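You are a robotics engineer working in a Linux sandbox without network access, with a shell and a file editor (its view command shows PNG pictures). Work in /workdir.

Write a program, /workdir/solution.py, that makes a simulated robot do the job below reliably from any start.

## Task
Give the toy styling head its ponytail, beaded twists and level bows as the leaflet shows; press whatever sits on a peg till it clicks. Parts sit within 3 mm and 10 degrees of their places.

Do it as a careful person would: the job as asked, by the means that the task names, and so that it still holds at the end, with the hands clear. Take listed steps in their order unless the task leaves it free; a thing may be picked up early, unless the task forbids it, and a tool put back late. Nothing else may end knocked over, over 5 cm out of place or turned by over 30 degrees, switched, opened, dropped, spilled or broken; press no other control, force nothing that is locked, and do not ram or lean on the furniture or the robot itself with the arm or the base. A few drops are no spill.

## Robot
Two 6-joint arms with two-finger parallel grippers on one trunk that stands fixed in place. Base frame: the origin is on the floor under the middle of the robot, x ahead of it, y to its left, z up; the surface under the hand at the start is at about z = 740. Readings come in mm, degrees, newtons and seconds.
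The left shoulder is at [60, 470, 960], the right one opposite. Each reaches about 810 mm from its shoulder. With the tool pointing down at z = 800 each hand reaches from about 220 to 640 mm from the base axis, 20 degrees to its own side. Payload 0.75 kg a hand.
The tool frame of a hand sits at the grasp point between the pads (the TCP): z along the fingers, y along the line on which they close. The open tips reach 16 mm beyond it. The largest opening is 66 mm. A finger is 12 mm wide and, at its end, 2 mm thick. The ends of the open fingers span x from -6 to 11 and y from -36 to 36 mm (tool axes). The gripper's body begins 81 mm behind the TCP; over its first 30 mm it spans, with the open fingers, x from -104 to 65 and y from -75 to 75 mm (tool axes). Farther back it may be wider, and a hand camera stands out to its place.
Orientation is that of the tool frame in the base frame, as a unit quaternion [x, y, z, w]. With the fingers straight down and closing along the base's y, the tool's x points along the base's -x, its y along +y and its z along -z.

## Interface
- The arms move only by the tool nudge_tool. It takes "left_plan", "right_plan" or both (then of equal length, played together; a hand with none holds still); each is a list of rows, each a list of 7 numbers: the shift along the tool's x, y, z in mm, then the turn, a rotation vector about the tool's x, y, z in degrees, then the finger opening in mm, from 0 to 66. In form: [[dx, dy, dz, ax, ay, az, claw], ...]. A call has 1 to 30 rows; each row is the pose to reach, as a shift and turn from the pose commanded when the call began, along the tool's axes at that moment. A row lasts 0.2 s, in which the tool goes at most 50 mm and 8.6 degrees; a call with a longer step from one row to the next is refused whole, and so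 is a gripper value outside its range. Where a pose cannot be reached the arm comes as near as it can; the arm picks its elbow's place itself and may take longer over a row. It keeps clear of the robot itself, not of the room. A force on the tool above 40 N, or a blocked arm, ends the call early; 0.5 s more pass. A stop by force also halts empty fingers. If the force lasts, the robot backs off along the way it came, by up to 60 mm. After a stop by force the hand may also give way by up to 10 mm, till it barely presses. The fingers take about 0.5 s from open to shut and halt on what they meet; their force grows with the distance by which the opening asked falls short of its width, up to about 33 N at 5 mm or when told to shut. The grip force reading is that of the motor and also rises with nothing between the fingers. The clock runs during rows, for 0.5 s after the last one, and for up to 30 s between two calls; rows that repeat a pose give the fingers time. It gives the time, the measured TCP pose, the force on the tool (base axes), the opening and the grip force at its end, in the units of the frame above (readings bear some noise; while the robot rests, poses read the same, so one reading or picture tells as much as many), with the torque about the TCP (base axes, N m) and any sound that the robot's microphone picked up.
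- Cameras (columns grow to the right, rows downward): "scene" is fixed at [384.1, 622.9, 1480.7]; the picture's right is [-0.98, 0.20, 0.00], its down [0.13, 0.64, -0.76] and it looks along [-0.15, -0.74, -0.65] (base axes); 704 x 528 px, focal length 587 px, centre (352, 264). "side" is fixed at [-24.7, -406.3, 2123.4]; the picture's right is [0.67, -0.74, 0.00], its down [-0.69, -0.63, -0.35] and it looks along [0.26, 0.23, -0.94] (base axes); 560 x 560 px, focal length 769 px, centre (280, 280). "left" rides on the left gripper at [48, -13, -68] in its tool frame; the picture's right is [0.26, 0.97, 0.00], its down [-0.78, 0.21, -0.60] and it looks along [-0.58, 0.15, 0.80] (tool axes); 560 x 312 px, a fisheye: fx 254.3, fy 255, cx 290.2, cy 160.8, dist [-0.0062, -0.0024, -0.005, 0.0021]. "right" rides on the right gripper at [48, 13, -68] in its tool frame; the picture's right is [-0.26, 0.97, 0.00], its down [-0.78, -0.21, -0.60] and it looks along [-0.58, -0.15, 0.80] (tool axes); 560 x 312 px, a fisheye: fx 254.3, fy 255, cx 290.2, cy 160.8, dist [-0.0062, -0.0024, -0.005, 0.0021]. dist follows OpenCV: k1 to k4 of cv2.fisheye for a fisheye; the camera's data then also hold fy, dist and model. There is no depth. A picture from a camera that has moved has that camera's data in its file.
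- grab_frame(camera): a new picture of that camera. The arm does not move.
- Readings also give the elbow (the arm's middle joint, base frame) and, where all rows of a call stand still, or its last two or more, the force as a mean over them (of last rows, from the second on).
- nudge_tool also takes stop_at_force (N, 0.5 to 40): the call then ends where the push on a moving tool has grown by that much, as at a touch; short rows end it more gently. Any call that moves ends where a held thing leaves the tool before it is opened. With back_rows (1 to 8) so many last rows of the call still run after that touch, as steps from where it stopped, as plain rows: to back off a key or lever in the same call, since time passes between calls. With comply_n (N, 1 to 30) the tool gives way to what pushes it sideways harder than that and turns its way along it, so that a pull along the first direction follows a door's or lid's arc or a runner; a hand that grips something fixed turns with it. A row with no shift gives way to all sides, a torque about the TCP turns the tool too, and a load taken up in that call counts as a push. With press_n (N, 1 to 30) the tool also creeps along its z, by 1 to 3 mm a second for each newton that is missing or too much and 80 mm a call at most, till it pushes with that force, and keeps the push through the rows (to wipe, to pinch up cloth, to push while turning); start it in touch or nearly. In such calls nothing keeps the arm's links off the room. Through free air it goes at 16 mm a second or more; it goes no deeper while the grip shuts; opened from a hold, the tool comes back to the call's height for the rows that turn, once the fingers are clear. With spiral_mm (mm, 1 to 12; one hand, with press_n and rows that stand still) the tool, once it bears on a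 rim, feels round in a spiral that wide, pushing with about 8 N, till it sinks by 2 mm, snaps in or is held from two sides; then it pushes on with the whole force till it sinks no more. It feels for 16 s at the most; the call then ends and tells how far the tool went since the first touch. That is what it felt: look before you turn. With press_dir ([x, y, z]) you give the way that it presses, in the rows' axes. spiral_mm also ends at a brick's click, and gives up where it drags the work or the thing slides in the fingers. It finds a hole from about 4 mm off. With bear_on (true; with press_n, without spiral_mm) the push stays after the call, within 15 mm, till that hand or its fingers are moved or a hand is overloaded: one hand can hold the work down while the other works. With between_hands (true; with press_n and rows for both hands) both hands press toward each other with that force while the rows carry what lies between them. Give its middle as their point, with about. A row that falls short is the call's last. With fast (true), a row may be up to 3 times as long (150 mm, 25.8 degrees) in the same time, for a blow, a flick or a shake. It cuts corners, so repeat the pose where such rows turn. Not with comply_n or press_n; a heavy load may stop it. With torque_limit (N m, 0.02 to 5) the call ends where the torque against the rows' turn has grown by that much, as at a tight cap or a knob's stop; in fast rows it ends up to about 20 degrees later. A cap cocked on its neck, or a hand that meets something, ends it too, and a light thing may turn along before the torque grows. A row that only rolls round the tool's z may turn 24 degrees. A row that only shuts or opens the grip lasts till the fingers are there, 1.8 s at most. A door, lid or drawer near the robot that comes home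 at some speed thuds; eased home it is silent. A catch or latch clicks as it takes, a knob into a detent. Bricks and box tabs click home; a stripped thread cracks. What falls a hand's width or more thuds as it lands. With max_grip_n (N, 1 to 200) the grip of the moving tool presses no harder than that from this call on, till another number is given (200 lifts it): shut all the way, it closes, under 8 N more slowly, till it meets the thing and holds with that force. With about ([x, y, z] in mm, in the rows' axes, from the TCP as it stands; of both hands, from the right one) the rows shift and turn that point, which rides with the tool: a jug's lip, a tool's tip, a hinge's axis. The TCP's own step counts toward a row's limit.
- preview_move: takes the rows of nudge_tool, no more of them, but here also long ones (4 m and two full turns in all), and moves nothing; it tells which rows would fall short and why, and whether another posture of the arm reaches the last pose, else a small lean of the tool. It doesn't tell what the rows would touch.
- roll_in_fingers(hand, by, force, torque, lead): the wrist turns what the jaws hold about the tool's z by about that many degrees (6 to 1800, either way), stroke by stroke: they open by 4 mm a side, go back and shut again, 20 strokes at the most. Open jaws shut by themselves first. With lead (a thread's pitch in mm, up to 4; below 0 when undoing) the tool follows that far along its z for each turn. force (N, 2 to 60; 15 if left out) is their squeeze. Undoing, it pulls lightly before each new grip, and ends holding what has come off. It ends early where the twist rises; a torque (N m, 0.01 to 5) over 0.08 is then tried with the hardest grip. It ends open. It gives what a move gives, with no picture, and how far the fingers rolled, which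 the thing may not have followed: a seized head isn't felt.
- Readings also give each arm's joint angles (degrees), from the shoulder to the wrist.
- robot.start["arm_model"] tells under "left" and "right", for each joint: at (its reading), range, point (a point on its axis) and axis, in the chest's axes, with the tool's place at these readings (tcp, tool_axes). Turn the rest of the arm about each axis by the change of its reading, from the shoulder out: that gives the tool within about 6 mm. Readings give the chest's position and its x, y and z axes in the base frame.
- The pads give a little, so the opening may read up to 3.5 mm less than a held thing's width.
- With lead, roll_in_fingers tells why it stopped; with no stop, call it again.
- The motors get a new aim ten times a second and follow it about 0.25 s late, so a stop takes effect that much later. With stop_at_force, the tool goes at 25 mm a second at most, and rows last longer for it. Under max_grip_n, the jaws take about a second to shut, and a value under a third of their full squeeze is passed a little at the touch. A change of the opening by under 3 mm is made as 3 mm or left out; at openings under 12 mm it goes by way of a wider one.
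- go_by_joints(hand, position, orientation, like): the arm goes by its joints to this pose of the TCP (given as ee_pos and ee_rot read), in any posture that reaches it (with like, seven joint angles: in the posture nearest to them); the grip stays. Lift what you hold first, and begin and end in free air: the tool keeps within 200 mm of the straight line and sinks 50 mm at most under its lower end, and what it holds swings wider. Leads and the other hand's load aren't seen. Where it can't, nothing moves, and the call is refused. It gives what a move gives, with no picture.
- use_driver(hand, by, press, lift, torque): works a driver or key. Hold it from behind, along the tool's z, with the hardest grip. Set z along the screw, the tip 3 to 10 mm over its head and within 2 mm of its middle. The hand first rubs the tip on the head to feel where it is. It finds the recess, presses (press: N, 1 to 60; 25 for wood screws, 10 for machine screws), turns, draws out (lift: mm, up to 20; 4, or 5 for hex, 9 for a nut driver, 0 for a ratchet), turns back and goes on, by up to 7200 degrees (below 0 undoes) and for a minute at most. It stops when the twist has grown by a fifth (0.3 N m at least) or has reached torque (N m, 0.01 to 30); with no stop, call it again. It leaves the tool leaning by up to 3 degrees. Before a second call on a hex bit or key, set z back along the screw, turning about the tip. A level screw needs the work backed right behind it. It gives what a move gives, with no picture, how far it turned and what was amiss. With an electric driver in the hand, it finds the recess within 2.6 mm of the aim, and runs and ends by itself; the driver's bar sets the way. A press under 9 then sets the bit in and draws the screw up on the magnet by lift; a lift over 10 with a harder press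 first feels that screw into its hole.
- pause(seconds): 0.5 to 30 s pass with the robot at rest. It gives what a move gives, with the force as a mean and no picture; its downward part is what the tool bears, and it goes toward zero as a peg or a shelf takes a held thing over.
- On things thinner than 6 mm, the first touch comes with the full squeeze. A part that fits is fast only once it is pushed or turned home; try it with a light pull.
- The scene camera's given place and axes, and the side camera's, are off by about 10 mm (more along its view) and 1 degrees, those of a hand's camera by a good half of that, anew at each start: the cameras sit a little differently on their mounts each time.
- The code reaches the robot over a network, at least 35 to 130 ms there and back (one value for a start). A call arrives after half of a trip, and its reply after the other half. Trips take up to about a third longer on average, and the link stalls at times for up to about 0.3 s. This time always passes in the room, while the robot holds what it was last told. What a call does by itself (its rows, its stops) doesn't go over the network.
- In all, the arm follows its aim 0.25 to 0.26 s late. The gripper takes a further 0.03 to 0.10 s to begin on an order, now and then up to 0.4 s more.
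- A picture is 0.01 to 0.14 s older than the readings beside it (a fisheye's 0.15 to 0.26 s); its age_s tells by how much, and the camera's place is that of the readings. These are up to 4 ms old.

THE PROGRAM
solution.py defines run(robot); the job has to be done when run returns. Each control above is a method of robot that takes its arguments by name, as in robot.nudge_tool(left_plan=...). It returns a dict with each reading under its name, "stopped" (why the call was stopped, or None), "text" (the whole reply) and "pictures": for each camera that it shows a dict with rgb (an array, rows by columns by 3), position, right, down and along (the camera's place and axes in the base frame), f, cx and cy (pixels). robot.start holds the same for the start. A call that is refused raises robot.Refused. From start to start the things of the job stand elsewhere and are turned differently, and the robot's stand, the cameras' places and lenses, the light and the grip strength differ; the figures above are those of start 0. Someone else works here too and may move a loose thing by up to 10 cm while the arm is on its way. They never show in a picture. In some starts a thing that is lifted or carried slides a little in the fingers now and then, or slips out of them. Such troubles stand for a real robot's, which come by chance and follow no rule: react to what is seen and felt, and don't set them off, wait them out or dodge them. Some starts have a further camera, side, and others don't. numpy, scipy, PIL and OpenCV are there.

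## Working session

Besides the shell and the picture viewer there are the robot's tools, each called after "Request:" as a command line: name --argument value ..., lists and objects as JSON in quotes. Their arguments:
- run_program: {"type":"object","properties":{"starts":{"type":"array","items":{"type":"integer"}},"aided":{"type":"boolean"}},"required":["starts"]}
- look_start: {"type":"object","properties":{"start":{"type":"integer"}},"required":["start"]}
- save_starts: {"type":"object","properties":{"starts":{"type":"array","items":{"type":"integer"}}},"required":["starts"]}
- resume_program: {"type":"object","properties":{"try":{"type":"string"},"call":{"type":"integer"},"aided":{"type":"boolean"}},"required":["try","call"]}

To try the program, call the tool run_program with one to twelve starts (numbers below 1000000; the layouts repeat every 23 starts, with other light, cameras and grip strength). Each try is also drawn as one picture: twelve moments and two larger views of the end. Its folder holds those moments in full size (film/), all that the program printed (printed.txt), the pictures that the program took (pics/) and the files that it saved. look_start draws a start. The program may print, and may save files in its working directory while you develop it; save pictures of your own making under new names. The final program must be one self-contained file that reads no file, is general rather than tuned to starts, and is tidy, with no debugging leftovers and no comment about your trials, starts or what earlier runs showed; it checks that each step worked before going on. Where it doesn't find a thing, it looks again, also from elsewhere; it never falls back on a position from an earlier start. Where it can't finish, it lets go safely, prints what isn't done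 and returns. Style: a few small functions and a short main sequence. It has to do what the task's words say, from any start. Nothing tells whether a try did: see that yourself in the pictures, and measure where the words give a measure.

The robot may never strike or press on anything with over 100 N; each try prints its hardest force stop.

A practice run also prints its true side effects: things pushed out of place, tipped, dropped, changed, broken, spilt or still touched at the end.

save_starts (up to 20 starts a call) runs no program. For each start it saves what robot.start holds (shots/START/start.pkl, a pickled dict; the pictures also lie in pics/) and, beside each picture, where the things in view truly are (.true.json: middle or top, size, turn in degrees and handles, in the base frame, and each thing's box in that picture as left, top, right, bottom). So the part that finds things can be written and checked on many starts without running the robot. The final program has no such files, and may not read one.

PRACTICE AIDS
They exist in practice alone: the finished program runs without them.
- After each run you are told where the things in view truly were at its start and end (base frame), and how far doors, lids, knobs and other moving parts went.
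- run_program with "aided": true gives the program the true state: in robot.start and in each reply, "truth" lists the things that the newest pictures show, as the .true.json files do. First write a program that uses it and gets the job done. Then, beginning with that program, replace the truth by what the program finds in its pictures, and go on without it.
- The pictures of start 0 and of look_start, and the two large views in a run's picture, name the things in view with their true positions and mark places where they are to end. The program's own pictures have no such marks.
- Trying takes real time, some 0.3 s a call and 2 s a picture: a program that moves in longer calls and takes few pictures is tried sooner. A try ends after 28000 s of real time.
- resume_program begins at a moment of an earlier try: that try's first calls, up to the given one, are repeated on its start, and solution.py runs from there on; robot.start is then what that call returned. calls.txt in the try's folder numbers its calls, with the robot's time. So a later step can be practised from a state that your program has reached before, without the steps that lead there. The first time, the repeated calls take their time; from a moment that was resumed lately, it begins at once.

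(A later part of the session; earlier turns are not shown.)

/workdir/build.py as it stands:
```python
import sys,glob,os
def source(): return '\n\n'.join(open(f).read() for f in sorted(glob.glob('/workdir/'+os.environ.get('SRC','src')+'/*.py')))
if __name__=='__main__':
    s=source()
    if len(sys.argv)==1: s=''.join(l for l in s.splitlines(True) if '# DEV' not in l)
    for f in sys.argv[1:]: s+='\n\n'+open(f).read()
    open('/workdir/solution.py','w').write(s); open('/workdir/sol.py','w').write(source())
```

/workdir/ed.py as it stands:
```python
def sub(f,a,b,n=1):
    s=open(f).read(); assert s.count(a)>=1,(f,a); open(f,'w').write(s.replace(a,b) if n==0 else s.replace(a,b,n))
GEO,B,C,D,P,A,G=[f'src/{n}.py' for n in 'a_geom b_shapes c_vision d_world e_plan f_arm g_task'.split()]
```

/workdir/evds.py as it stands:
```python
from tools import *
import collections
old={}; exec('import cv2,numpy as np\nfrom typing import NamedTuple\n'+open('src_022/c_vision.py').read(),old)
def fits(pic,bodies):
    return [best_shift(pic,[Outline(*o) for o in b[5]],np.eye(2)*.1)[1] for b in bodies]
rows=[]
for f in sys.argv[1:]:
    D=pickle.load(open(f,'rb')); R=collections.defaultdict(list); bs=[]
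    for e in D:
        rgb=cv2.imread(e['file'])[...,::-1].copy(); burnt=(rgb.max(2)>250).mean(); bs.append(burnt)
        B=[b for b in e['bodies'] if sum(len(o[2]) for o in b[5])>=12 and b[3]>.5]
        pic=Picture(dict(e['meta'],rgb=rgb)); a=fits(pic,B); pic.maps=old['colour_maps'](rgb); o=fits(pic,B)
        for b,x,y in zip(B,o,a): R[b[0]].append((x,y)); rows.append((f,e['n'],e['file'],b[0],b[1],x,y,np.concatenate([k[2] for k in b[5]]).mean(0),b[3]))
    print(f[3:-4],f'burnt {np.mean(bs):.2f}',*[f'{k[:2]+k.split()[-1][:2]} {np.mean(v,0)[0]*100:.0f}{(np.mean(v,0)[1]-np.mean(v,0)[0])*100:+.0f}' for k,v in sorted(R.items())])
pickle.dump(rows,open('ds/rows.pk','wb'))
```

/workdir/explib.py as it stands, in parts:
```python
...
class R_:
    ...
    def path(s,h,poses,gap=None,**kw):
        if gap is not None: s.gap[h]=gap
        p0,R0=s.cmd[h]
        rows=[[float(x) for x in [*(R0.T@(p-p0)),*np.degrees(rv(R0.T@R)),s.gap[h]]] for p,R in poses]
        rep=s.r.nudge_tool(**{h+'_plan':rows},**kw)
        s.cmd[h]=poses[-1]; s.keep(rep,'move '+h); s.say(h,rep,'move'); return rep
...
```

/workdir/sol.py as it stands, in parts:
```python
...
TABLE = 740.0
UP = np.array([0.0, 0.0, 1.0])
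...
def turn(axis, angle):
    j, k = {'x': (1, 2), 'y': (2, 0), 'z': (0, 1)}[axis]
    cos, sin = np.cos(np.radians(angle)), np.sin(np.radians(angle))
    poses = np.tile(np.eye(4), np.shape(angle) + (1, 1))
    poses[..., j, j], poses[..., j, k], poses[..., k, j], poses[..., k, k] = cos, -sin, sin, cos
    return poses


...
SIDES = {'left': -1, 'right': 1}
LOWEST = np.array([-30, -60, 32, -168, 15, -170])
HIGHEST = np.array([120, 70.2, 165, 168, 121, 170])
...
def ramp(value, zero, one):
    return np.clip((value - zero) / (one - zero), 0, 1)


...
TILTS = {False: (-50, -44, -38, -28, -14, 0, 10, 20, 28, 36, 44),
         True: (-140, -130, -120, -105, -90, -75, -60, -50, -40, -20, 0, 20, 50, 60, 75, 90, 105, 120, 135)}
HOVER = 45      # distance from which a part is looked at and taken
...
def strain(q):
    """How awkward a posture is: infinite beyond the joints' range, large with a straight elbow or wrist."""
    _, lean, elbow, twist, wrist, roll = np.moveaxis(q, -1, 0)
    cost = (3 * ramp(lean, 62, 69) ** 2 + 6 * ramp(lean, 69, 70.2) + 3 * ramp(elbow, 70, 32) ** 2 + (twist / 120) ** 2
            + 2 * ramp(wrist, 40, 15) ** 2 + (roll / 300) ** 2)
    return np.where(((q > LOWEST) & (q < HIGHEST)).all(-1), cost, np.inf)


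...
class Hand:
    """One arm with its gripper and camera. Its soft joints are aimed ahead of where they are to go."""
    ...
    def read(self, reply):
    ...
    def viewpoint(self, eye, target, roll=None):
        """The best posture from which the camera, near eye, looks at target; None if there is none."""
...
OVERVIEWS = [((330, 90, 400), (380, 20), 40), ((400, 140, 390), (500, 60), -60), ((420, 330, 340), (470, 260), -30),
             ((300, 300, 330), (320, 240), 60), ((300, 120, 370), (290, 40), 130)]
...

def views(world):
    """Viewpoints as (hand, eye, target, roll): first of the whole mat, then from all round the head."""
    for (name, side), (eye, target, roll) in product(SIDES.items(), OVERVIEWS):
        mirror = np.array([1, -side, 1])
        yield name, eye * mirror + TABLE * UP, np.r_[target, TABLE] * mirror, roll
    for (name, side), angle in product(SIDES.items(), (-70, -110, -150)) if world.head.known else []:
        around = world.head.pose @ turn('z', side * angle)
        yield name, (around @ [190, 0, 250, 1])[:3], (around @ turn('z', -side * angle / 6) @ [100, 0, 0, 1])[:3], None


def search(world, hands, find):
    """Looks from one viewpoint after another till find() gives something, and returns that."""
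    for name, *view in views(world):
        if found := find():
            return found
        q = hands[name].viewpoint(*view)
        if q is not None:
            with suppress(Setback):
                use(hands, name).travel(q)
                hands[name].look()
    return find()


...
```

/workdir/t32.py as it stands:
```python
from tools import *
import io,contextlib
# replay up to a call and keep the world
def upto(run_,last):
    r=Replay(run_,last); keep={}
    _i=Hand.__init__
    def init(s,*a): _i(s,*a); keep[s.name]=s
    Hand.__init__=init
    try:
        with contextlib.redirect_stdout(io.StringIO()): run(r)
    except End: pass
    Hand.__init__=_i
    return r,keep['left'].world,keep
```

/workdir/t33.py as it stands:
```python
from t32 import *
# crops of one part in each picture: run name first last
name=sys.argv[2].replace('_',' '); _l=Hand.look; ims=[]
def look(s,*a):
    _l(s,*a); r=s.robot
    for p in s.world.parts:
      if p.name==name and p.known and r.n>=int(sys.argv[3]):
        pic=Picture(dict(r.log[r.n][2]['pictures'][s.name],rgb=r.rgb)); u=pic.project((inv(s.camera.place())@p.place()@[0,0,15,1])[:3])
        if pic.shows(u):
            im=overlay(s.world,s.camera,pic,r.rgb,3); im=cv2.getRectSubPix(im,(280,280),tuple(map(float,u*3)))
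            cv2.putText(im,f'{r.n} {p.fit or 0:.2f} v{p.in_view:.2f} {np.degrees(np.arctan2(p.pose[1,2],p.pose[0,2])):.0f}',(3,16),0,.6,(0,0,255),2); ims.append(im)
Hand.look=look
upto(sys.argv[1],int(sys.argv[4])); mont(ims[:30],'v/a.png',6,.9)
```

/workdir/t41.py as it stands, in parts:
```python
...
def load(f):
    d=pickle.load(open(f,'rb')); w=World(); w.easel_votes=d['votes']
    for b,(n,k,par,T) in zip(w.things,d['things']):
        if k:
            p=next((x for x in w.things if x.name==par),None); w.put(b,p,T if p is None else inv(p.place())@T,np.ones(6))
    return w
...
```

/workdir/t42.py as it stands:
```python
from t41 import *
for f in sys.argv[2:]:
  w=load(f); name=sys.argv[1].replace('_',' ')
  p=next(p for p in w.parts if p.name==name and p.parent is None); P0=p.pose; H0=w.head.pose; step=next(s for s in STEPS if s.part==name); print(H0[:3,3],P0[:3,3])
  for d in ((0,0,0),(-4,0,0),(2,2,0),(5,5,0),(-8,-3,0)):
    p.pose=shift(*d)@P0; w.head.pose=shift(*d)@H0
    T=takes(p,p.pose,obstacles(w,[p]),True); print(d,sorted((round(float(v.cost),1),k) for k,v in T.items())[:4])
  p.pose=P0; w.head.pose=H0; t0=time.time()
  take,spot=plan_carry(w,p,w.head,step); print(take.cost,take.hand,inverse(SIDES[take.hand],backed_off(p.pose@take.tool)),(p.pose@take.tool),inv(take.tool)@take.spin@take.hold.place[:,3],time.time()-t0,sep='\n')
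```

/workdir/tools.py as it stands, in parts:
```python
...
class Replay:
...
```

```bash
cd /workdir && python3 - <<'EOF'
from ed import *
sub(P,"""    cost = (3 * ramp(lean, 62, 69) ** 2 + 6 * ramp(lean, 69, 70.2) + 3 * ramp(elbow, 70, 32) ** 2 + (twist / 120) ** 2
            + 2 * ramp(wrist, 40, 15) ** 2 + (roll / 300) ** 2)
    return np.where(((q > LOWEST) & (q < HIGHEST)).all(-1), cost, np.inf)""","""    margin = (np.minimum(q - LOWEST, HIGHEST - q) / [4, 1.2, 5, 4, 2, 4]).min(-1)
    cost = (3 * ramp(lean, 62, 69) ** 2 + 3 * ramp(elbow, 70, 32) ** 2 + (twist / 120) ** 2
            + 2 * ramp(wrist, 40, 15) ** 2 + (roll / 300) ** 2 + 6 * ramp(margin, 1, 0))
    return np.where(margin > 0, cost, np.inf)""")
sub(P,"-105, -90, -75, -60","-105, -90, -82, -75, -60")
s=open(G).read(); a=s.index('def views('); b=s.index('def search(')
s=s[:a]+'''def views(world):
    """Viewpoints as (hand, eye, target, roll): of the whole mat, from all round the head, and then a second such set."""
    for way, angles in ((1, (-70, -110, -150)), (-1, (-90, -130, -175))):
        for (name, side), (eye, target, roll) in product(SIDES.items(), OVERVIEWS):
            mirror = np.array([1, -side, 1])
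            yield name, eye * mirror + TABLE * UP, np.r_[target, TABLE] * mirror, way * roll
        for (name, side), angle in product(SIDES.items(), angles) if world.head.known else []:
            around = world.head.pose @ turn('z', side * angle)
            yield name, (around @ [190, 0, 250, 1])[:3], (around @ turn('z', -side * angle / 6) @ [100, 0, 0, 1])[:3], None


'''+s[b:]
open(G,'w').write(s)
EOF
cat tplan.sh; python3 t42.py pink_twist ds/w49.pk | head -8; python3 - <<'EOF'
import sys; sys.path.insert(0,'/workdir')
from t41 import *
w=load('ds/w49.pk'); r=Replay('22:49'); H={n:Hand(r,w,n) for n in SIDES}
for n,*v in views(w):
    q=H[n].viewpoint(*v); print(n,None if q is None else q.round(),end=' | ')
EOF
```

```text
(python3 tplan.py 0 1 2 3 4 5 6 7 8 9 10 11 > /tmp/p1.txt 2>&1 &  python3 tplan.py 12 13 14 15 16 17 18 19 20 21 22 > /tmp/p2.txt 2>&1; wait); cat /tmp/p1.txt /tmp/p2.txt
[481.83  98.16 740.94] [597.47  47.93 750.42]
(0, 0, 0) [(17.1, ('right', 4, -75)), (53.0, ('right', 2, 75)), (inf, ('left', 0, -140)), (inf, ('left', 0, -130))]
(-4, 0, 0) [(16.5, ('right', 4, -75)), (20.0, ('right', 4, -82)), (48.3, ('right', 2, 75)), (inf, ('left', 0, -140))]
(2, 2, 0) [(18.6, ('right', 4, -75)), (inf, ('left', 0, -140)), (inf, ('left', 0, -130)), (inf, ('left', 0, -120))]
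(5, 5, 0) [(inf, ('left', 0, -140)), (inf, ('left', 0, -130)), (inf, ('left', 0, -120)), (inf, ('left', 0, -105))]
(-8, -3, 0) [(10.0, ('right', 4, -82)), (15.6, ('right', 4, -75)), (46.1, ('right', 2, 75)), (inf, ('left', 0, -140))]
23.07537836776801
right
left [41. 20. 68. 31. 87. 59.] | left [ 57.  22.  67. -33.  85. -79.] | left [ 23.  22.  72.  -0. 101. -31.] | left [ 11. -14. 128.  42.  66.  58.] | left [ 49.  -7. 113.  28.  41. 130.] | right [41. 18. 71. 31. 85. 62.] | right [ 57.  24.  65. -32.  87. -77.] | right [ 23.  22.  72.   1. 102. -28.] | right [ 11. -16. 130.  43.  64.  61.] | right [ 50.  -7. 114.  24.  39. 137.] | left [ 7. 39. 74. 51. 77. 55.] | left [ 12.  19. 103.  45.  64.  21.] | left [ 37.  11. 105.  15.  60.  34.] | right [29. 44. 63. 51. 55. 90.] | right [35. 31. 82. 45. 53. 48.] | right [54. 32. 73. 14. 59. 69.] | left [ 68.  20.  68. -31.  88. -88.] | left [31. 17. 75. 32. 76. 59.] | left [ 8. 17. 85. 29. 91. 23.] | left [ 50.  -2. 108. -18.  83. -59.] | left [  66.   -2.  104.  -22.   54. -126.] | right [ 68.  22.  65. -30.  91. -85.] | right [31. 16. 77. 33. 74. 61.] | right [ 7. 16. 87. 31. 90. 25.] | right [ 49.  -1. 107. -16.  85. -57.] | right [  67.   -1.  103.  -23.   56. -122.] | left [ 8. 33. 82. 45. 79. 26.] | left [ 22.  11. 109.  33.  57.  22.] | left [56. 33. 71. -8. 94. 20.] | right [29. 39. 72. 52. 59. 57.] | right [44. 29. 80. 28. 55. 52.] | right [ 64.  38.  63.  -2.  58. 112.] | 
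```

```bash
cd /workdir && timeout 570 bash tplan.sh 2>&1 | tail -30
```

```text
0 (378, -100) stst:r-105s10/5.9>>l50/0.7 bltw:r50s-5/4.3 bobo:l0/5.9>>r36/2.2 25s
1 (428, -150) bobo:r-38R/12.1>>r36/1.4 32s
2 (428, -150) riri:r-28s-3/7.6 whbe:r10/3.8>>l28/0.7 blbo:r36/4.2 bobo:l36/7.1>>r36/1.5 30s
3 (478, 100) stst:r90s82R/9.5>>l75/0.6 pitw:r-90s-4R/20.1>>l50/1.8 bobo:r0/5.8>>l36/1.7 111s
4 (428, 0) bltw:r61s15/5.7 17s
5 (478, -100) stst:l90s90R/6.9>>r75/0.6 pitw:l-120s38R/13.2>>l50/1.8 49s
6 (378, -100) whbe:r-14/3.4>>l20/0.3 bobo:r28R/15.1>>r0/4.1 38s
7 (428, -50) pitw:r75/5.3 bltw:r90/5.4>>r50/2.1 86s
8 (428, -50) whbe:l36/5.1>>r10/0.9 12s
9 (428, -100) whbe:r20/3.7>>l20/0.5 14s
10 (478, 50) bobo:r0/4.5>>l28/1.4 9s
11 (428, -150) pitw:r52s-15/6.7 bobo:r0/9.0>>r28/2.2 13s
12 (478, -50) stst:l-120/4.8>>l90/1.3 whbe:r0/3.5>>l28/0.5 blbo:r-51s-14R/12.3>>r28/0.3 bobo:r0/4.6>>l28/1.5 23s
13 (478, -100) riri:l0/4.3>>r28/1.2 bobo:r36/4.6 15s
14 (428, -150) bltw:r50s5/4.4 bobo:r-14/29.9>>r36/1.7 28s
15 (378, -100) riri:r-14/4.3 blbo:l-51s-14R/17.7>>r20/0.6 bobo:l-50/7.5>>l20/1.2 bobo:r-28/12.4 62s
16 (428, 50) pube:r36s5/7.6 18s
17 (428, -50) bobo:r0/5.0>>l20/1.7 bobo:l-38R/19.0>>r0/3.8 47s
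18 (478, -150) whbe:r-14/4.3>>l20/1.1 whbe:r36s-3/8.7 19s
19 (428, -150) whbe:r20/4.1>>l28/0.8 bobo:l-50/9.2>>r28/2.1 36s
20 (428, -50) pitw:r-82/5.4>>l60/2.1 bltw:r52s-15/6.1 87s
21 (428, 50)  11s
22 (428, -150) pitw:l-113s38R/20.3>>r60/1.3 bobo:r28R/9.5>>r36/1.3 65s
```

```bash
cd /workdir && (SRC=src_022 python3 tplan.py 1 6 14 7 & SRC=src_022 python3 tplan.py 15 17 22 20; wait); grep -H "^bow" runs/022_start60/notes.txt runs/022_start52/notes.txt runs/020_start63/notes.txt runs/020_start61/notes.txt; grep -H "^pink twist" runs/020_start68/notes.txt runs/022_start51/notes.txt; cat tplan.py
```

```text
1 (428, -150) bobo:r-38R/12.1>>r36/1.4 21s
15 (378, -100) riri:r-14/4.3 blbo:l-51s-14R/17.7>>r20/0.6 bobo:l-50/7.5>>l20/1.2 bobo:r-28/12.4 47s
6 (378, -100) whbe:r-14/3.4>>l20/0.3 bobo:r28R/15.2>>r0/4.2 32s
14 (428, -150) bltw:r50s5/4.4 bobo:r-14/29.9>>r36/1.7 18s
17 (428, -50) bobo:r0/5.1>>l20/1.7 bobo:l-38R/19.1>>r0/3.9 42s
22 (428, -150) pitw:l-112s66R/10.6>>r60/1.2 bobo:r28R/9.5>>r36/1.3 58s
7 (428, -50) pitw:r75/5.3 bltw:r90/5.4>>r50/2.1 78s
20 (428, -50) pitw:r90/5.4>>l60/2.3 bltw:r52s-15/6.1 77s
runs/022_start60/notes.txt:bow right 1.5 tilt 0  # 400
runs/022_start60/notes.txt:bow right 33.2 tilt -14 relay # 429
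runs/022_start60/notes.txt:bow right 2.2 tilt 28  # 446
runs/022_start52/notes.txt:bow left 1.6 tilt 20  # 371
runs/022_start52/notes.txt:bow right 13.8 tilt 28 relay # 392
runs/022_start52/notes.txt:bow right 4.9 tilt 0  # 410
runs/020_start63/notes.txt:bow right 5.2 tilt 0 relay # 435
runs/020_start63/notes.txt:bow left 1.6 tilt 20  # 453
runs/020_start63/notes.txt:bow left 21.7 tilt -38 relay # 490
runs/020_start63/notes.txt:bow right 3.7 tilt 0  # 508
runs/020_start61/notes.txt:bow left 7.5 tilt -50 relay # 379
runs/020_start61/notes.txt:bow left 0.9 tilt 20  # 398
runs/020_start61/notes.txt:bow right 11.8 tilt -28  # 421
runs/020_start68/notes.txt:pink twist left 21.1 tilt -110 relay # 136
runs/020_start68/notes.txt:pink twist right 1.3 tilt 60  # 156
runs/022_start51/notes.txt:pink twist left 10.6 tilt 114 relay # 176
runs/022_start51/notes.txt:pink twist left 1.8 tilt 50  # 194
from tools import *
for i in map(int,sys.argv[1:]):
    w=make(i); w.easel=lambda:true_easel(i); out=[]; t0=time.time()
    for step in STEPS:
        carrier=next(b for b in w.things if b.name==step.onto); s=step.part[:2]+step.part.split()[-1][:2]+':'; tot=0
        for k in range(3):
            plans=[(plan_carry(w,p,carrier,step),p) for p in w.parts if p.name==step.part and p.parent is None]
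            (c,spot),part=min(plans,key=lambda x:x[0][0].cost); tot=max(tot,c.cost)
            tilt=round(np.degrees(np.arccos(-c.tool[2,2]))*np.sign(c.tool[2,0])); skew=round(np.degrees(np.arcsin(c.tool[2,1])))
            if c.cost==np.inf:
                a=min(v.cost for v in takes(part.shape,part.pose,obstacles(w,[part]),True).values()); b=min(seat_costs(w,part,carrier,step).values())
                w0=make(i); w0.easel=w.easel; a0=min(v.cost for v in takes(part.shape,part.pose,obstacles(w0,w0.parts),True).values())
                s+=f'INF(early {a0:.1f} pick {a:.1f} seat {b:.1f} at {(part.pose[:2,3]-w.head.pose[:2,3]).round()} ax {part.pose[:2,2 if part.shape.lies else 1].round(1)})'; break
            s+=f'{c.hand[0]}{tilt}'+(f's{skew}' if skew else '')+('' if c.hold.firm else 'R')+f'/{c.cost:.1f}'
            if spot is None: break
            part.pose=spot; s+='>>'
        part.parent,part.pose=carrier,step.seat
        if tot>4 or '>' in s: out.append(s)
    print(i,HEAD[i],' '.join(out),f'{time.time()-t0:.0f}s',flush=True)
```

```bash
cd /workdir && python3 build.py dev.py && rm -rf src_023 && cp -r src src_023
```

```text
(no output)
```

Request:
run_program --starts '[49,72,26,68]'

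```text
start 49: the program ran to its end; ended at 957 s after 510 calls; force stops 0; side effects: none; picture: runs/023_start49/film.png
truly, at the start (base frame, mm): pink toy scrunchie middle [375.0, 229.0, 747.0], turned -88.0 degrees; yellow ponytail ring middle [556.0, 327.0, 746.0], turned -93.0 degrees; white hair bead middle [583.0, -193.0, 748.0], turned 47.0 degrees; purple hair bead middle [354.0, -8.0, 748.0], turned -101.0 degrees; white hair bead middle [412.0, 291.0, 748.0], turned 6.0 degrees; purple hair bead middle [353.0, -200.0, 748.0], turned -128.0 degrees; ponytail stem middle [514.0, 24.0, 751.0], turned -104.0 degrees; curly hair puff middle [578.0, -50.0, 763.0], turned -94.0 degrees; pink banded hair twist middle [563.0, 55.0, 750.0], turned 152.0 degrees; pink ball bobble middle [534.0, 227.0, 751.0], turned -84.0 degrees; blue banded hair twist middle [501.0, -111.0, 750.0], turned 98.0 degrees; blue ball bobble middle [390.0, -95.0, 751.0], turned 152.0 degrees; green toy bow middle [321.0, 135.0, 748.0], turned -131.0 degrees; green toy bow middle [421.0, -36.0, 748.0], turned 13.0 degrees
truly, at the end (base frame, mm): pink toy scrunchie middle [478.0, 100.0, 916.0], turned 0.0 degrees; yellow ponytail ring middle [478.0, 99.0, 930.0], turned 11.0 degrees; white hair bead middle [489.0, 36.0, 899.0], turned -47.0 degrees; purple hair bead middle [491.0, 174.0, 909.0], turned -19.0 degrees; white hair bead middle [489.0, 162.0, 899.0], turned -68.0 degrees; purple hair bead middle [491.0, 25.0, 909.0], turned -11.0 degrees; ponytail stem middle [478.0, 99.0, 928.0], turned 120.0 degrees; curly hair puff middle [478.0, 99.0, 968.0], turned -19.0 degrees; pink banded hair twist middle [490.0, 165.0, 903.0], turned 169.0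 degrees; pink ball bobble middle [494.0, 189.0, 924.0], turned 111.0 degrees; blue banded hair twist middle [490.0, 34.0, 903.0], turned -161.0 degrees; blue ball bobble middle [494.0, 9.0, 924.0], turned 180.0 degrees; green toy bow middle [430.0, 66.0, 879.0], turned 128.0 degrees; green toy bow middle [430.0, 132.0, 879.0], turned -129.0 degrees; white round brick middle [338.0, -460.0, 752.0], turned 84.0 degrees; white one-by-two brick middle [337.0, -513.0, 752.0], turned -89.0 degrees
calls 510 real 906 cpu 207

start 72: the program ran to its end; ended at 979 s after 537 calls; force stops 0; side effects: none; picture: runs/023_start72/film.png
truly, at the start (base frame, mm): pink toy scrunchie middle [375.0, 229.0, 747.0], turned -88.0 degrees; yellow ponytail ring middle [556.0, 326.0, 746.0], turned -93.0 degrees; white hair bead middle [582.0, -193.0, 748.0], turned 47.0 degrees; purple hair bead middle [354.0, -8.0, 748.0], turned -101.0 degrees; white hair bead middle [412.0, 291.0, 748.0], turned 6.0 degrees; purple hair bead middle [353.0, -201.0, 748.0], turned -128.0 degrees; ponytail stem middle [514.0, 24.0, 751.0], turned -104.0 degrees; curly hair puff middle [578.0, -50.0, 763.0], turned -94.0 degrees; pink banded hair twist middle [563.0, 54.0, 750.0], turned 152.0 degrees; pink ball bobble middle [534.0, 227.0, 751.0], turned -84.0 degrees; blue banded hair twist middle [501.0, -112.0, 750.0], turned 98.0 degrees; blue ball bobble middle [390.0, -95.0, 751.0], turned 152.0 degrees; green toy bow middle [321.0, 135.0, 748.0], turned -131.0 degrees; green toy bow middle [421.0, -37.0, 748.0], turned 13.0 degrees
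truly, at the end (base frame, mm): pink toy scrunchie middle [479.0, 99.0, 916.0], turned -2.0 degrees; yellow ponytail ring middle [479.0, 99.0, 930.0], turned -64.0 degrees; white hair bead middle [489.0, 36.0, 899.0], turned -51.0 degrees; purple hair bead middle [491.0, 173.0, 909.0], turned -17.0 degrees; white hair bead middle [490.0, 162.0, 899.0], turned -71.0 degrees; purple hair bead middle [491.0, 25.0, 909.0], turned -9.0 degrees; ponytail stem middle [478.0, 99.0, 928.0], turned 158.0 degrees; curly hair puff middle [478.0, 99.0, 968.0], turned 86.0 degrees; pink banded hair twist middle [490.0, 165.0, 903.0], turned 157.0 degrees; pink ball bobble middle [494.0, 189.0, 924.0], turned 111.0 degrees; blue banded hair twist middle [490.0, 33.0, 903.0], turned -163.0 degrees; blue ball bobble middle [494.0, 9.0, 924.0], turned -180.0 degrees; green toy bow middle [430.0, 66.0, 879.0], turned 127.0 degrees; green toy bow middle [430.0, 132.0, 879.0], turned -128.0 degrees; white round brick middle [338.0, -461.0, 752.0], turned 84.0 degrees; white one-by-two brick middle [336.0, -514.0, 752.0], turned -89.0 degrees
calls 537 real 902 cpu 172

start 26: the program ran to its end; ended at 1089 s after 615 calls; force stops 0; side effects: none; picture: runs/023_start26/film.png
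truly, at the start (base frame, mm): pink toy scrunchie middle [375.0, 229.0, 747.0], turned -88.0 degrees; yellow ponytail ring middle [556.0, 327.0, 746.0], turned -93.0 degrees; white hair bead middle [583.0, -193.0, 748.0], turned 47.0 degrees; purple hair bead middle [354.0, -8.0, 748.0], turned -101.0 degrees; white hair bead middle [412.0, 291.0, 748.0], turned 6.0 degrees; purple hair bead middle [353.0, -200.0, 748.0], turned -128.0 degrees; ponytail stem middle [514.0, 24.0, 751.0], turned -104.0 degrees; curly hair puff middle [578.0, -50.0, 763.0], turned -94.0 degrees; pink banded hair twist middle [563.0, 55.0, 750.0], turned 152.0 degrees; pink ball bobble middle [534.0, 227.0, 751.0], turned -84.0 degrees; blue banded hair twist middle [501.0, -111.0, 750.0], turned 98.0 degrees; blue ball bobble middle [390.0, -95.0, 751.0], turned 152.0 degrees; green toy bow middle [321.0, 135.0, 748.0], turned -131.0 degrees; green toy bow middle [421.0, -36.0, 748.0], turned 13.0 degrees
truly, at the end (base frame, mm): pink toy scrunchie middle [478.0, 99.0, 916.0], turned 74.0 degrees; yellow ponytail ring middle [478.0, 99.0, 930.0], turned 12.0 degrees; white hair bead middle [489.0, 36.0, 899.0], turned -20.0 degrees; purple hair bead middle [491.0, 174.0, 909.0], turned -19.0 degrees; white hair bead middle [489.0, 162.0, 899.0], turned -61.0 degrees; purple hair bead middle [491.0, 25.0, 909.0], turned -10.0 degrees; ponytail stem middle [478.0, 99.0, 928.0], turned 157.0 degrees; curly hair puff middle [478.0, 99.0, 968.0], turned -18.0 degrees; pink banded hair twist middle [490.0, 165.0, 903.0], turned -166.0 degrees; pink ball bobble middle [494.0, 189.0, 924.0], turned 111.0 degrees; blue banded hair twist middle [490.0, 34.0, 903.0], turned -161.0 degrees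; blue ball bobble middle [494.0, 9.0, 924.0], turned -179.0 degrees; green toy bow middle [430.0, 66.0, 879.0], turned 128.0 degrees; green toy bow middle [430.0, 132.0, 879.0], turned -128.0 degrees; white round brick middle [338.0, -460.0, 752.0], turned 84.0 degrees; white one-by-two brick middle [337.0, -513.0, 752.0], turned -89.0 degrees
calls 615 real 995 cpu 191

start 68: the program ran to its end; ended at 819 s after 480 calls; force stops 2, the hardest at 40 N; side effects: none; picture: runs/023_start68/film.png
truly, at the start (base frame, mm): pink toy scrunchie middle [300.0, -297.0, 747.0], turned -115.0 degrees; yellow ponytail ring middle [279.0, -58.0, 746.0], turned 28.0 degrees; white hair bead middle [477.0, -291.0, 748.0], turned 40.0 degrees; purple hair bead middle [418.0, 124.0, 748.0], turned -28.0 degrees; white hair bead middle [452.0, 48.0, 748.0], turned -60.0 degrees; purple hair bead middle [360.0, -23.0, 748.0], turned 113.0 degrees; ponytail stem middle [372.0, 41.0, 751.0], turned 130.0 degrees; curly hair puff middle [282.0, -177.0, 763.0], turned -40.0 degrees; pink banded hair twist middle [514.0, -99.0, 750.0], turned -15.0 degrees; pink ball bobble middle [292.0, 6.0, 751.0], turned 132.0 degrees; blue banded hair twist middle [410.0, -333.0, 750.0], turned -29.0 degrees; blue ball bobble middle [430.0, -398.0, 751.0], turned 41.0 degrees; green toy bow middle [445.0, -26.0, 748.0], turned -157.0 degrees; green toy bow middle [529.0, -225.0, 748.0], turned 79.0 degrees
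truly, at the end (base frame, mm): pink toy scrunchie middle [428.0, -151.0, 916.0], turned 4.0 degrees; yellow ponytail ring middle [429.0, -151.0, 930.0], turned 13.0 degrees; white hair bead middle [439.0, -214.0, 899.0], turned 175.0 degrees; purple hair bead middle [441.0, -77.0, 909.0], turned -40.0 degrees; white hair bead middle [439.0, -88.0, 899.0], turned -36.0 degrees; purple hair bead middle [441.0, -225.0, 909.0], turned 24.0 degrees; ponytail stem middle [428.0, -151.0, 928.0], turned 60.0 degrees; curly hair puff middle [428.0, -151.0, 968.0], turned 154.0 degrees; pink banded hair twist middle [440.0, -85.0, 903.0], turned -34.0 degrees; pink ball bobble middle [444.0, -61.0, 924.0], turned -45.0 degrees; blue banded hair twist middle [440.0, -217.0, 903.0], turned -123.0 degrees; blue ball bobble middle [444.0, -241.0, 924.0], turned 53.0 degrees; green toy bow middle [380.0, -118.0, 879.0], turned 51.0 degrees; green toy bow middle [380.0, -184.0, 879.0], turned 128.0 degrees; floral chest drawer middle [398.0, 537.0, 780.0], turned -95.0 degrees; grooved mirror post middle [503.0, 422.0, 790.0], turned 90.0 degrees
calls 480 real 719 cpu 120
```

```bash
cd /workdir && cut -c1-330 runs/023_start68/notes.txt | grep -n -B6 -A8 "^#" | head -60; for s in 49 72 26; do echo == $s; grep -A5 "^pink twist" runs/023_start$s/notes.txt | cut -c1-200 | grep -v "^blue\|^--"; grep ": " runs/023_start$s/notes.txt; done
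```

```text
61-   left 0.95 1.00 [ 0.1  0.1  0.1  0.2 -0.6 -0.3]
62-bow right 10.2 tilt 28 relay # 427
63-   at [-0.5  0.2  1. ] fit 0.97 gap -4.4 held 0.97 [ 0.2 -0.8  0.2] [1. 3. 0.]
64-   left 0.98 1.01 [ 0.3  0.2  0.  -0.  -0.1  1.8]
65-bow right 1.5 tilt 36  # 446
66-   at [1.1 0.1 0.5] fit 1.00 gap -0.2 held 1.00 [-0.7 -0.3  1.7] [-0.  1.  0.]
67:# 467 nudge  the force on the tool passed its limit at 40 N (the reading
68:# 471 nudge  the force on the tool passed its limit at 40 N (the reading
69-   fit 0.98 0.66 lined 0.6,-1.5,13.0 (1.0,-1.8,12.7 X0.8,-1.7,12.2 (-1.1,2.5,9.4 X-1.1,2.6,9.2 down -1.8,0.1,1.2 tool [-0.7 -0.1 -2.1]
70-   left 0.94 0.91 [-0.   0.   0.1  0.1 -0.3 -0.1]
== 49
pink twist right 23.0 tilt -75 relay # 182
   at [1.  0.6 0.1] fit 0.82 gap -0.2 held 0.98 [-0.2  0.   0.9] [ 0.  3. -0.]
   left 0.89 1.01 [ 3.7  3.3  3.3  2.3 -2.4  0. ]
pink twist left 1.8 tilt 60  # 203
   at [0.6 1.5 1.3] fit 0.82 gap -0.4 held 0.89 [-1.4  1.2  0.3] [-1. -4. -1.]
   fit 0.69 0.68 lined 0.1,0.1,10.9 down -0.2,0.5,1.7 10N(8) -0.6,0.2,0.4 tool [ 0.1  0.2 -0.6]
   left 0.88 1.00 [-0.   0.1 -0.1 -0.4 -0.1 -0.2]
   at [ 0.7  0.7 -0.5] fit 0.95 gap -0.4 held 0.91 [-0.9 -0.   0.4] [-0.  0. -0.]
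stem: the part is no longer where it was
== 72
pink twist right 23.3 tilt -75 relay # 179
   at [ 0.5 -1.  -0. ] fit 0.94 gap -0.1 held 0.98 [-0.3  0.2  0.3] [-0.  3.  0.]
   left 0.97 1.02 [ 3.3  3.  -1.4  1.4 -1.6  0. ]
pink twist left 1.9 tilt 60  # 199
   at [-0.2  0.4 -0.7] fit 0.95 gap -0.6 held 0.96 [-0.2  0.4 -0.2] [ 0. -1.  0.]
   fit 0.74 0.25 lined 0.9,0.6,11.8 (1.1,0.3,8.4 p-1.1,0.2,4.4 down -0.3,0.0,1.6 15N(13) -0.7,0.4,0.5 tool [-0.2  0.2 -0.8]
   left 0.77 1.14 [-0.1  0.1 -0.1  0.2 -0.1 -0.1]
   at [-0.9 -0.2  1.3] fit 0.93 gap -0.6 held 0.92 [-0.9  0.   0.8] [0. 0. 0.]
puff: the part cannot be brought there as it is held
== 26
pink twist right 23.1 tilt -75 relay # 199
   at [ 1.9 -0.7  0.7] fit 0.88 gap -0.3 held 1.00 [-0.2  0.   0.3] [-0.  5. -0.]
   left 0.86 1.07 [-0.7 -0.7  1.1 -0.5  0.7 -0. ]
pink twist left 2.1 tilt 50  # 221
   at [ 1.  -0.8  0.5] fit 0.47 gap -0.3 held 0.53 [-1.5  1.2 -0.5] [-0. -3. -0.]
   fit 0.41 0.66 lined 0.2,0.5,10.9 down 2.6,1.6,2.9 34N(24) -0.2,4.5,-4.3
   fit 0.25 0.67 lined 0.7,-0.1,11.4 down -0.5,0.4,-0.5
   fit 0.22 0.63 lined -0.6,-0.3,11.0 down 2.1,1.6,-0.9
pink twist: the part does not go onto its pin
   left 0.42 1.27 [ 0. -0. -0.  0.  0.  0.]
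pink twist left 1.9 tilt 60  # 292
   at [ 1.1 -0.3  1. ] fit 0.64 gap -0.3 held 0.76 [-1.1 -0.2 -0.3] [ 0. -4.  0.]
   fit 0.64 0.93 lined 0.1,0.5,11.9 (3.0,4.7,7.4 X3.1,5.0,7.5 (0.9,0.1,6.7 X1.1,0.1,6.7 Y1.0,0.0,6.7 (1.7,0.2,5.9 p0.6,-0.8,2.9 down 0.6,-0.4,2.4 30N(20) -0.5,-0.6,-1.1 tool [-1.5  0.3  0.4]
   left 0.84 1.05 [-0.1  0.1 -0.1  0.1  0.2  0.1]
   at [-1.4 -0.5  1.4] fit 0.97 gap -0.3 held 0.95 [-1.1  0.2  0.7] [0. 0. 0.]
pink twist: the part does not go onto its pin
```

```bash
cd /workdir && python3 - <<'EOF'
import pickle,numpy as np
L=pickle.load(open('runs/023_start68/log.pkl','rb'))
for i in range(458,478):
    n,kw,r=L[i]
    if n!='grab_frame': print(i,n[:5],r['right_ee_pos'],r['right_contact_force'],r['right_joint angles'],np.round(kw['right_plan'][-1],1) if 'right_plan' in kw else '',(r['stopped'] or '')[:250] if i==467 else bool(r['stopped']),'snap' in r['text'])
EOF
SRC=src_023 python3 t33.py 23:26 pink_twist 212 310
```

```text
459 nudge [356.0, -202.5, 910.9] [-1.6, -1.5, 2.6] [42.8, 2.2, 0.0, 120.3, -2.4, 35.4, 3.6] [  84.9 -152.3  -88.5    2.8  -57.2    8.6    0. ] False False
461 nudge [364.5, -192.7, 900.7] [-7.1, -6.4, 0.6] [42.8, 5.5, 0.0, 118.3, -1.7, 34.3, 3.2] [-14.6  -0.4  11.8  -0.2  -0.9   0.1   0. ] False False
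463 nudge [368.5, -189.3, 896.9] [-12.1, -10.0, 3.8] [42.7, 6.8, 0.0, 117.4, -1.6, 33.9, 3.1] [-4.8 -0.5  6.2 -0.1  0.   0.2  0. ] False False
464 nudge [368.5, -189.2, 896.8] [-11.8, -10.2, 5.9] [42.8, 6.8, 0.0, 117.4, -1.7, 33.9, 3.6] [-0.6 -0.6  0.5  0.1 -0.   0.   0. ] False False
465 nudge [368.6, -189.2, 896.8] [-17.1, -15.1, 8.2] [42.8, 6.8, 0.0, 117.4, -1.7, 34.0, 3.6] [-0.6 -0.7  0.4  0.  -0.   0.1  0. ] False False
466 nudge [368.7, -189.2, 896.8] [-19.1, -14.9, 10.7] [42.8, 6.8, 0.0, 117.3, -1.7, 34.0, 3.6] [-0.6 -0.7  0.5  0.  -0.1 -0.1  0. ] False False
467 nudge [368.8, -188.6, 896.5] [-0.1, 0.4, 5.6] [42.8, 7.1, 0.0, 116.9, -1.8, 34.8, 3.7] [-3.1 -0.9  4.5  0.  -0.1 -0.1  0. ] stopped in row 3 (right hand): the force on the tool passed its limit at 40 N (the readings are from after the stop); the commanded pose is now the measured one False
468 go_by [368.6, -188.7, 896.4] [-2.9, -3.6, -2.0] [42.9, 7.1, 0.0, 116.9, -2.0, 34.8, 3.9]  False False
469 nudge [369.0, -188.6, 896.3] [-16.3, -14.3, 10.8] [42.9, 7.2, 0.0, 116.8, -2.0, 34.7, 3.9] [-4.3 -0.5  5.2  0.1 -0.5  0.1  0. ] False False
470 nudge [371.9, -191.6, 898.1] [-11.9, -10.1, 3.7] [42.2, 6.7, 0.0, 117.4, -1.7, 33.7, 3.0] [ 1.2 -4.6 -2.1  0.1 -0.3 -0.2  0. ] False False
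471 nudge [372.6, -191.1, 897.7] [0.4, -0.9, 5.1] [42.2, 7.0, 0.0, 116.9, -1.8, 34.4, 2.3] [-4.5  2.6  7.2 -0.1 -0.  -0.4  0. ] True False
472 go_by [372.5, -191.1, 897.7] [-1.0, -0.6, 1.8] [42.2, 7.0, 0.0, 116.9, -1.9, 34.4, 2.4]  False False
473 nudge [372.8, -191.1, 897.5] [-15.8, -12.5, 9.8] [42.2, 7.0, 0.0, 116.9, -1.7, 34.3, 2.0] [-4.4 -0.4  5.2  0.  -0.5  0.1  0. ] False False
474 nudge [371.1, -188.9, 897.0] [-8.1, -7.5, 2.4] [42.6, 7.0, 0.0, 117.3, -2.0, 33.5, 3.5] [ 3.5  1.9 -0.5 -0.   0.2  0.6  0. ] False False
475 nudge [376.6, -185.0, 893.6] [-14.1, -13.0, 7.4] [42.5, 8.4, 0.0, 116.1, -1.9, 33.2, 3.5] [-5.1 -0.5  8.   0.  -0.  -0.   0. ] False True
476 nudge [376.5, -185.1, 893.7] [-3.0, -1.8, 1.5] [42.5, 8.4, 0.0, 116.1, -1.9, 33.3, 3.5] [ 1.   1.1 -6.3 -0.1 -0.3  0.2  0. ] False False
477 nudge [376.5, -185.1, 893.7] [-0.9, -0.8, -1.2] [42.5, 8.4, 0.0, 116.1, -1.9, 33.3, 3.5] [ 0.  0.  0.  0.  0.  0. 50.] False False
```

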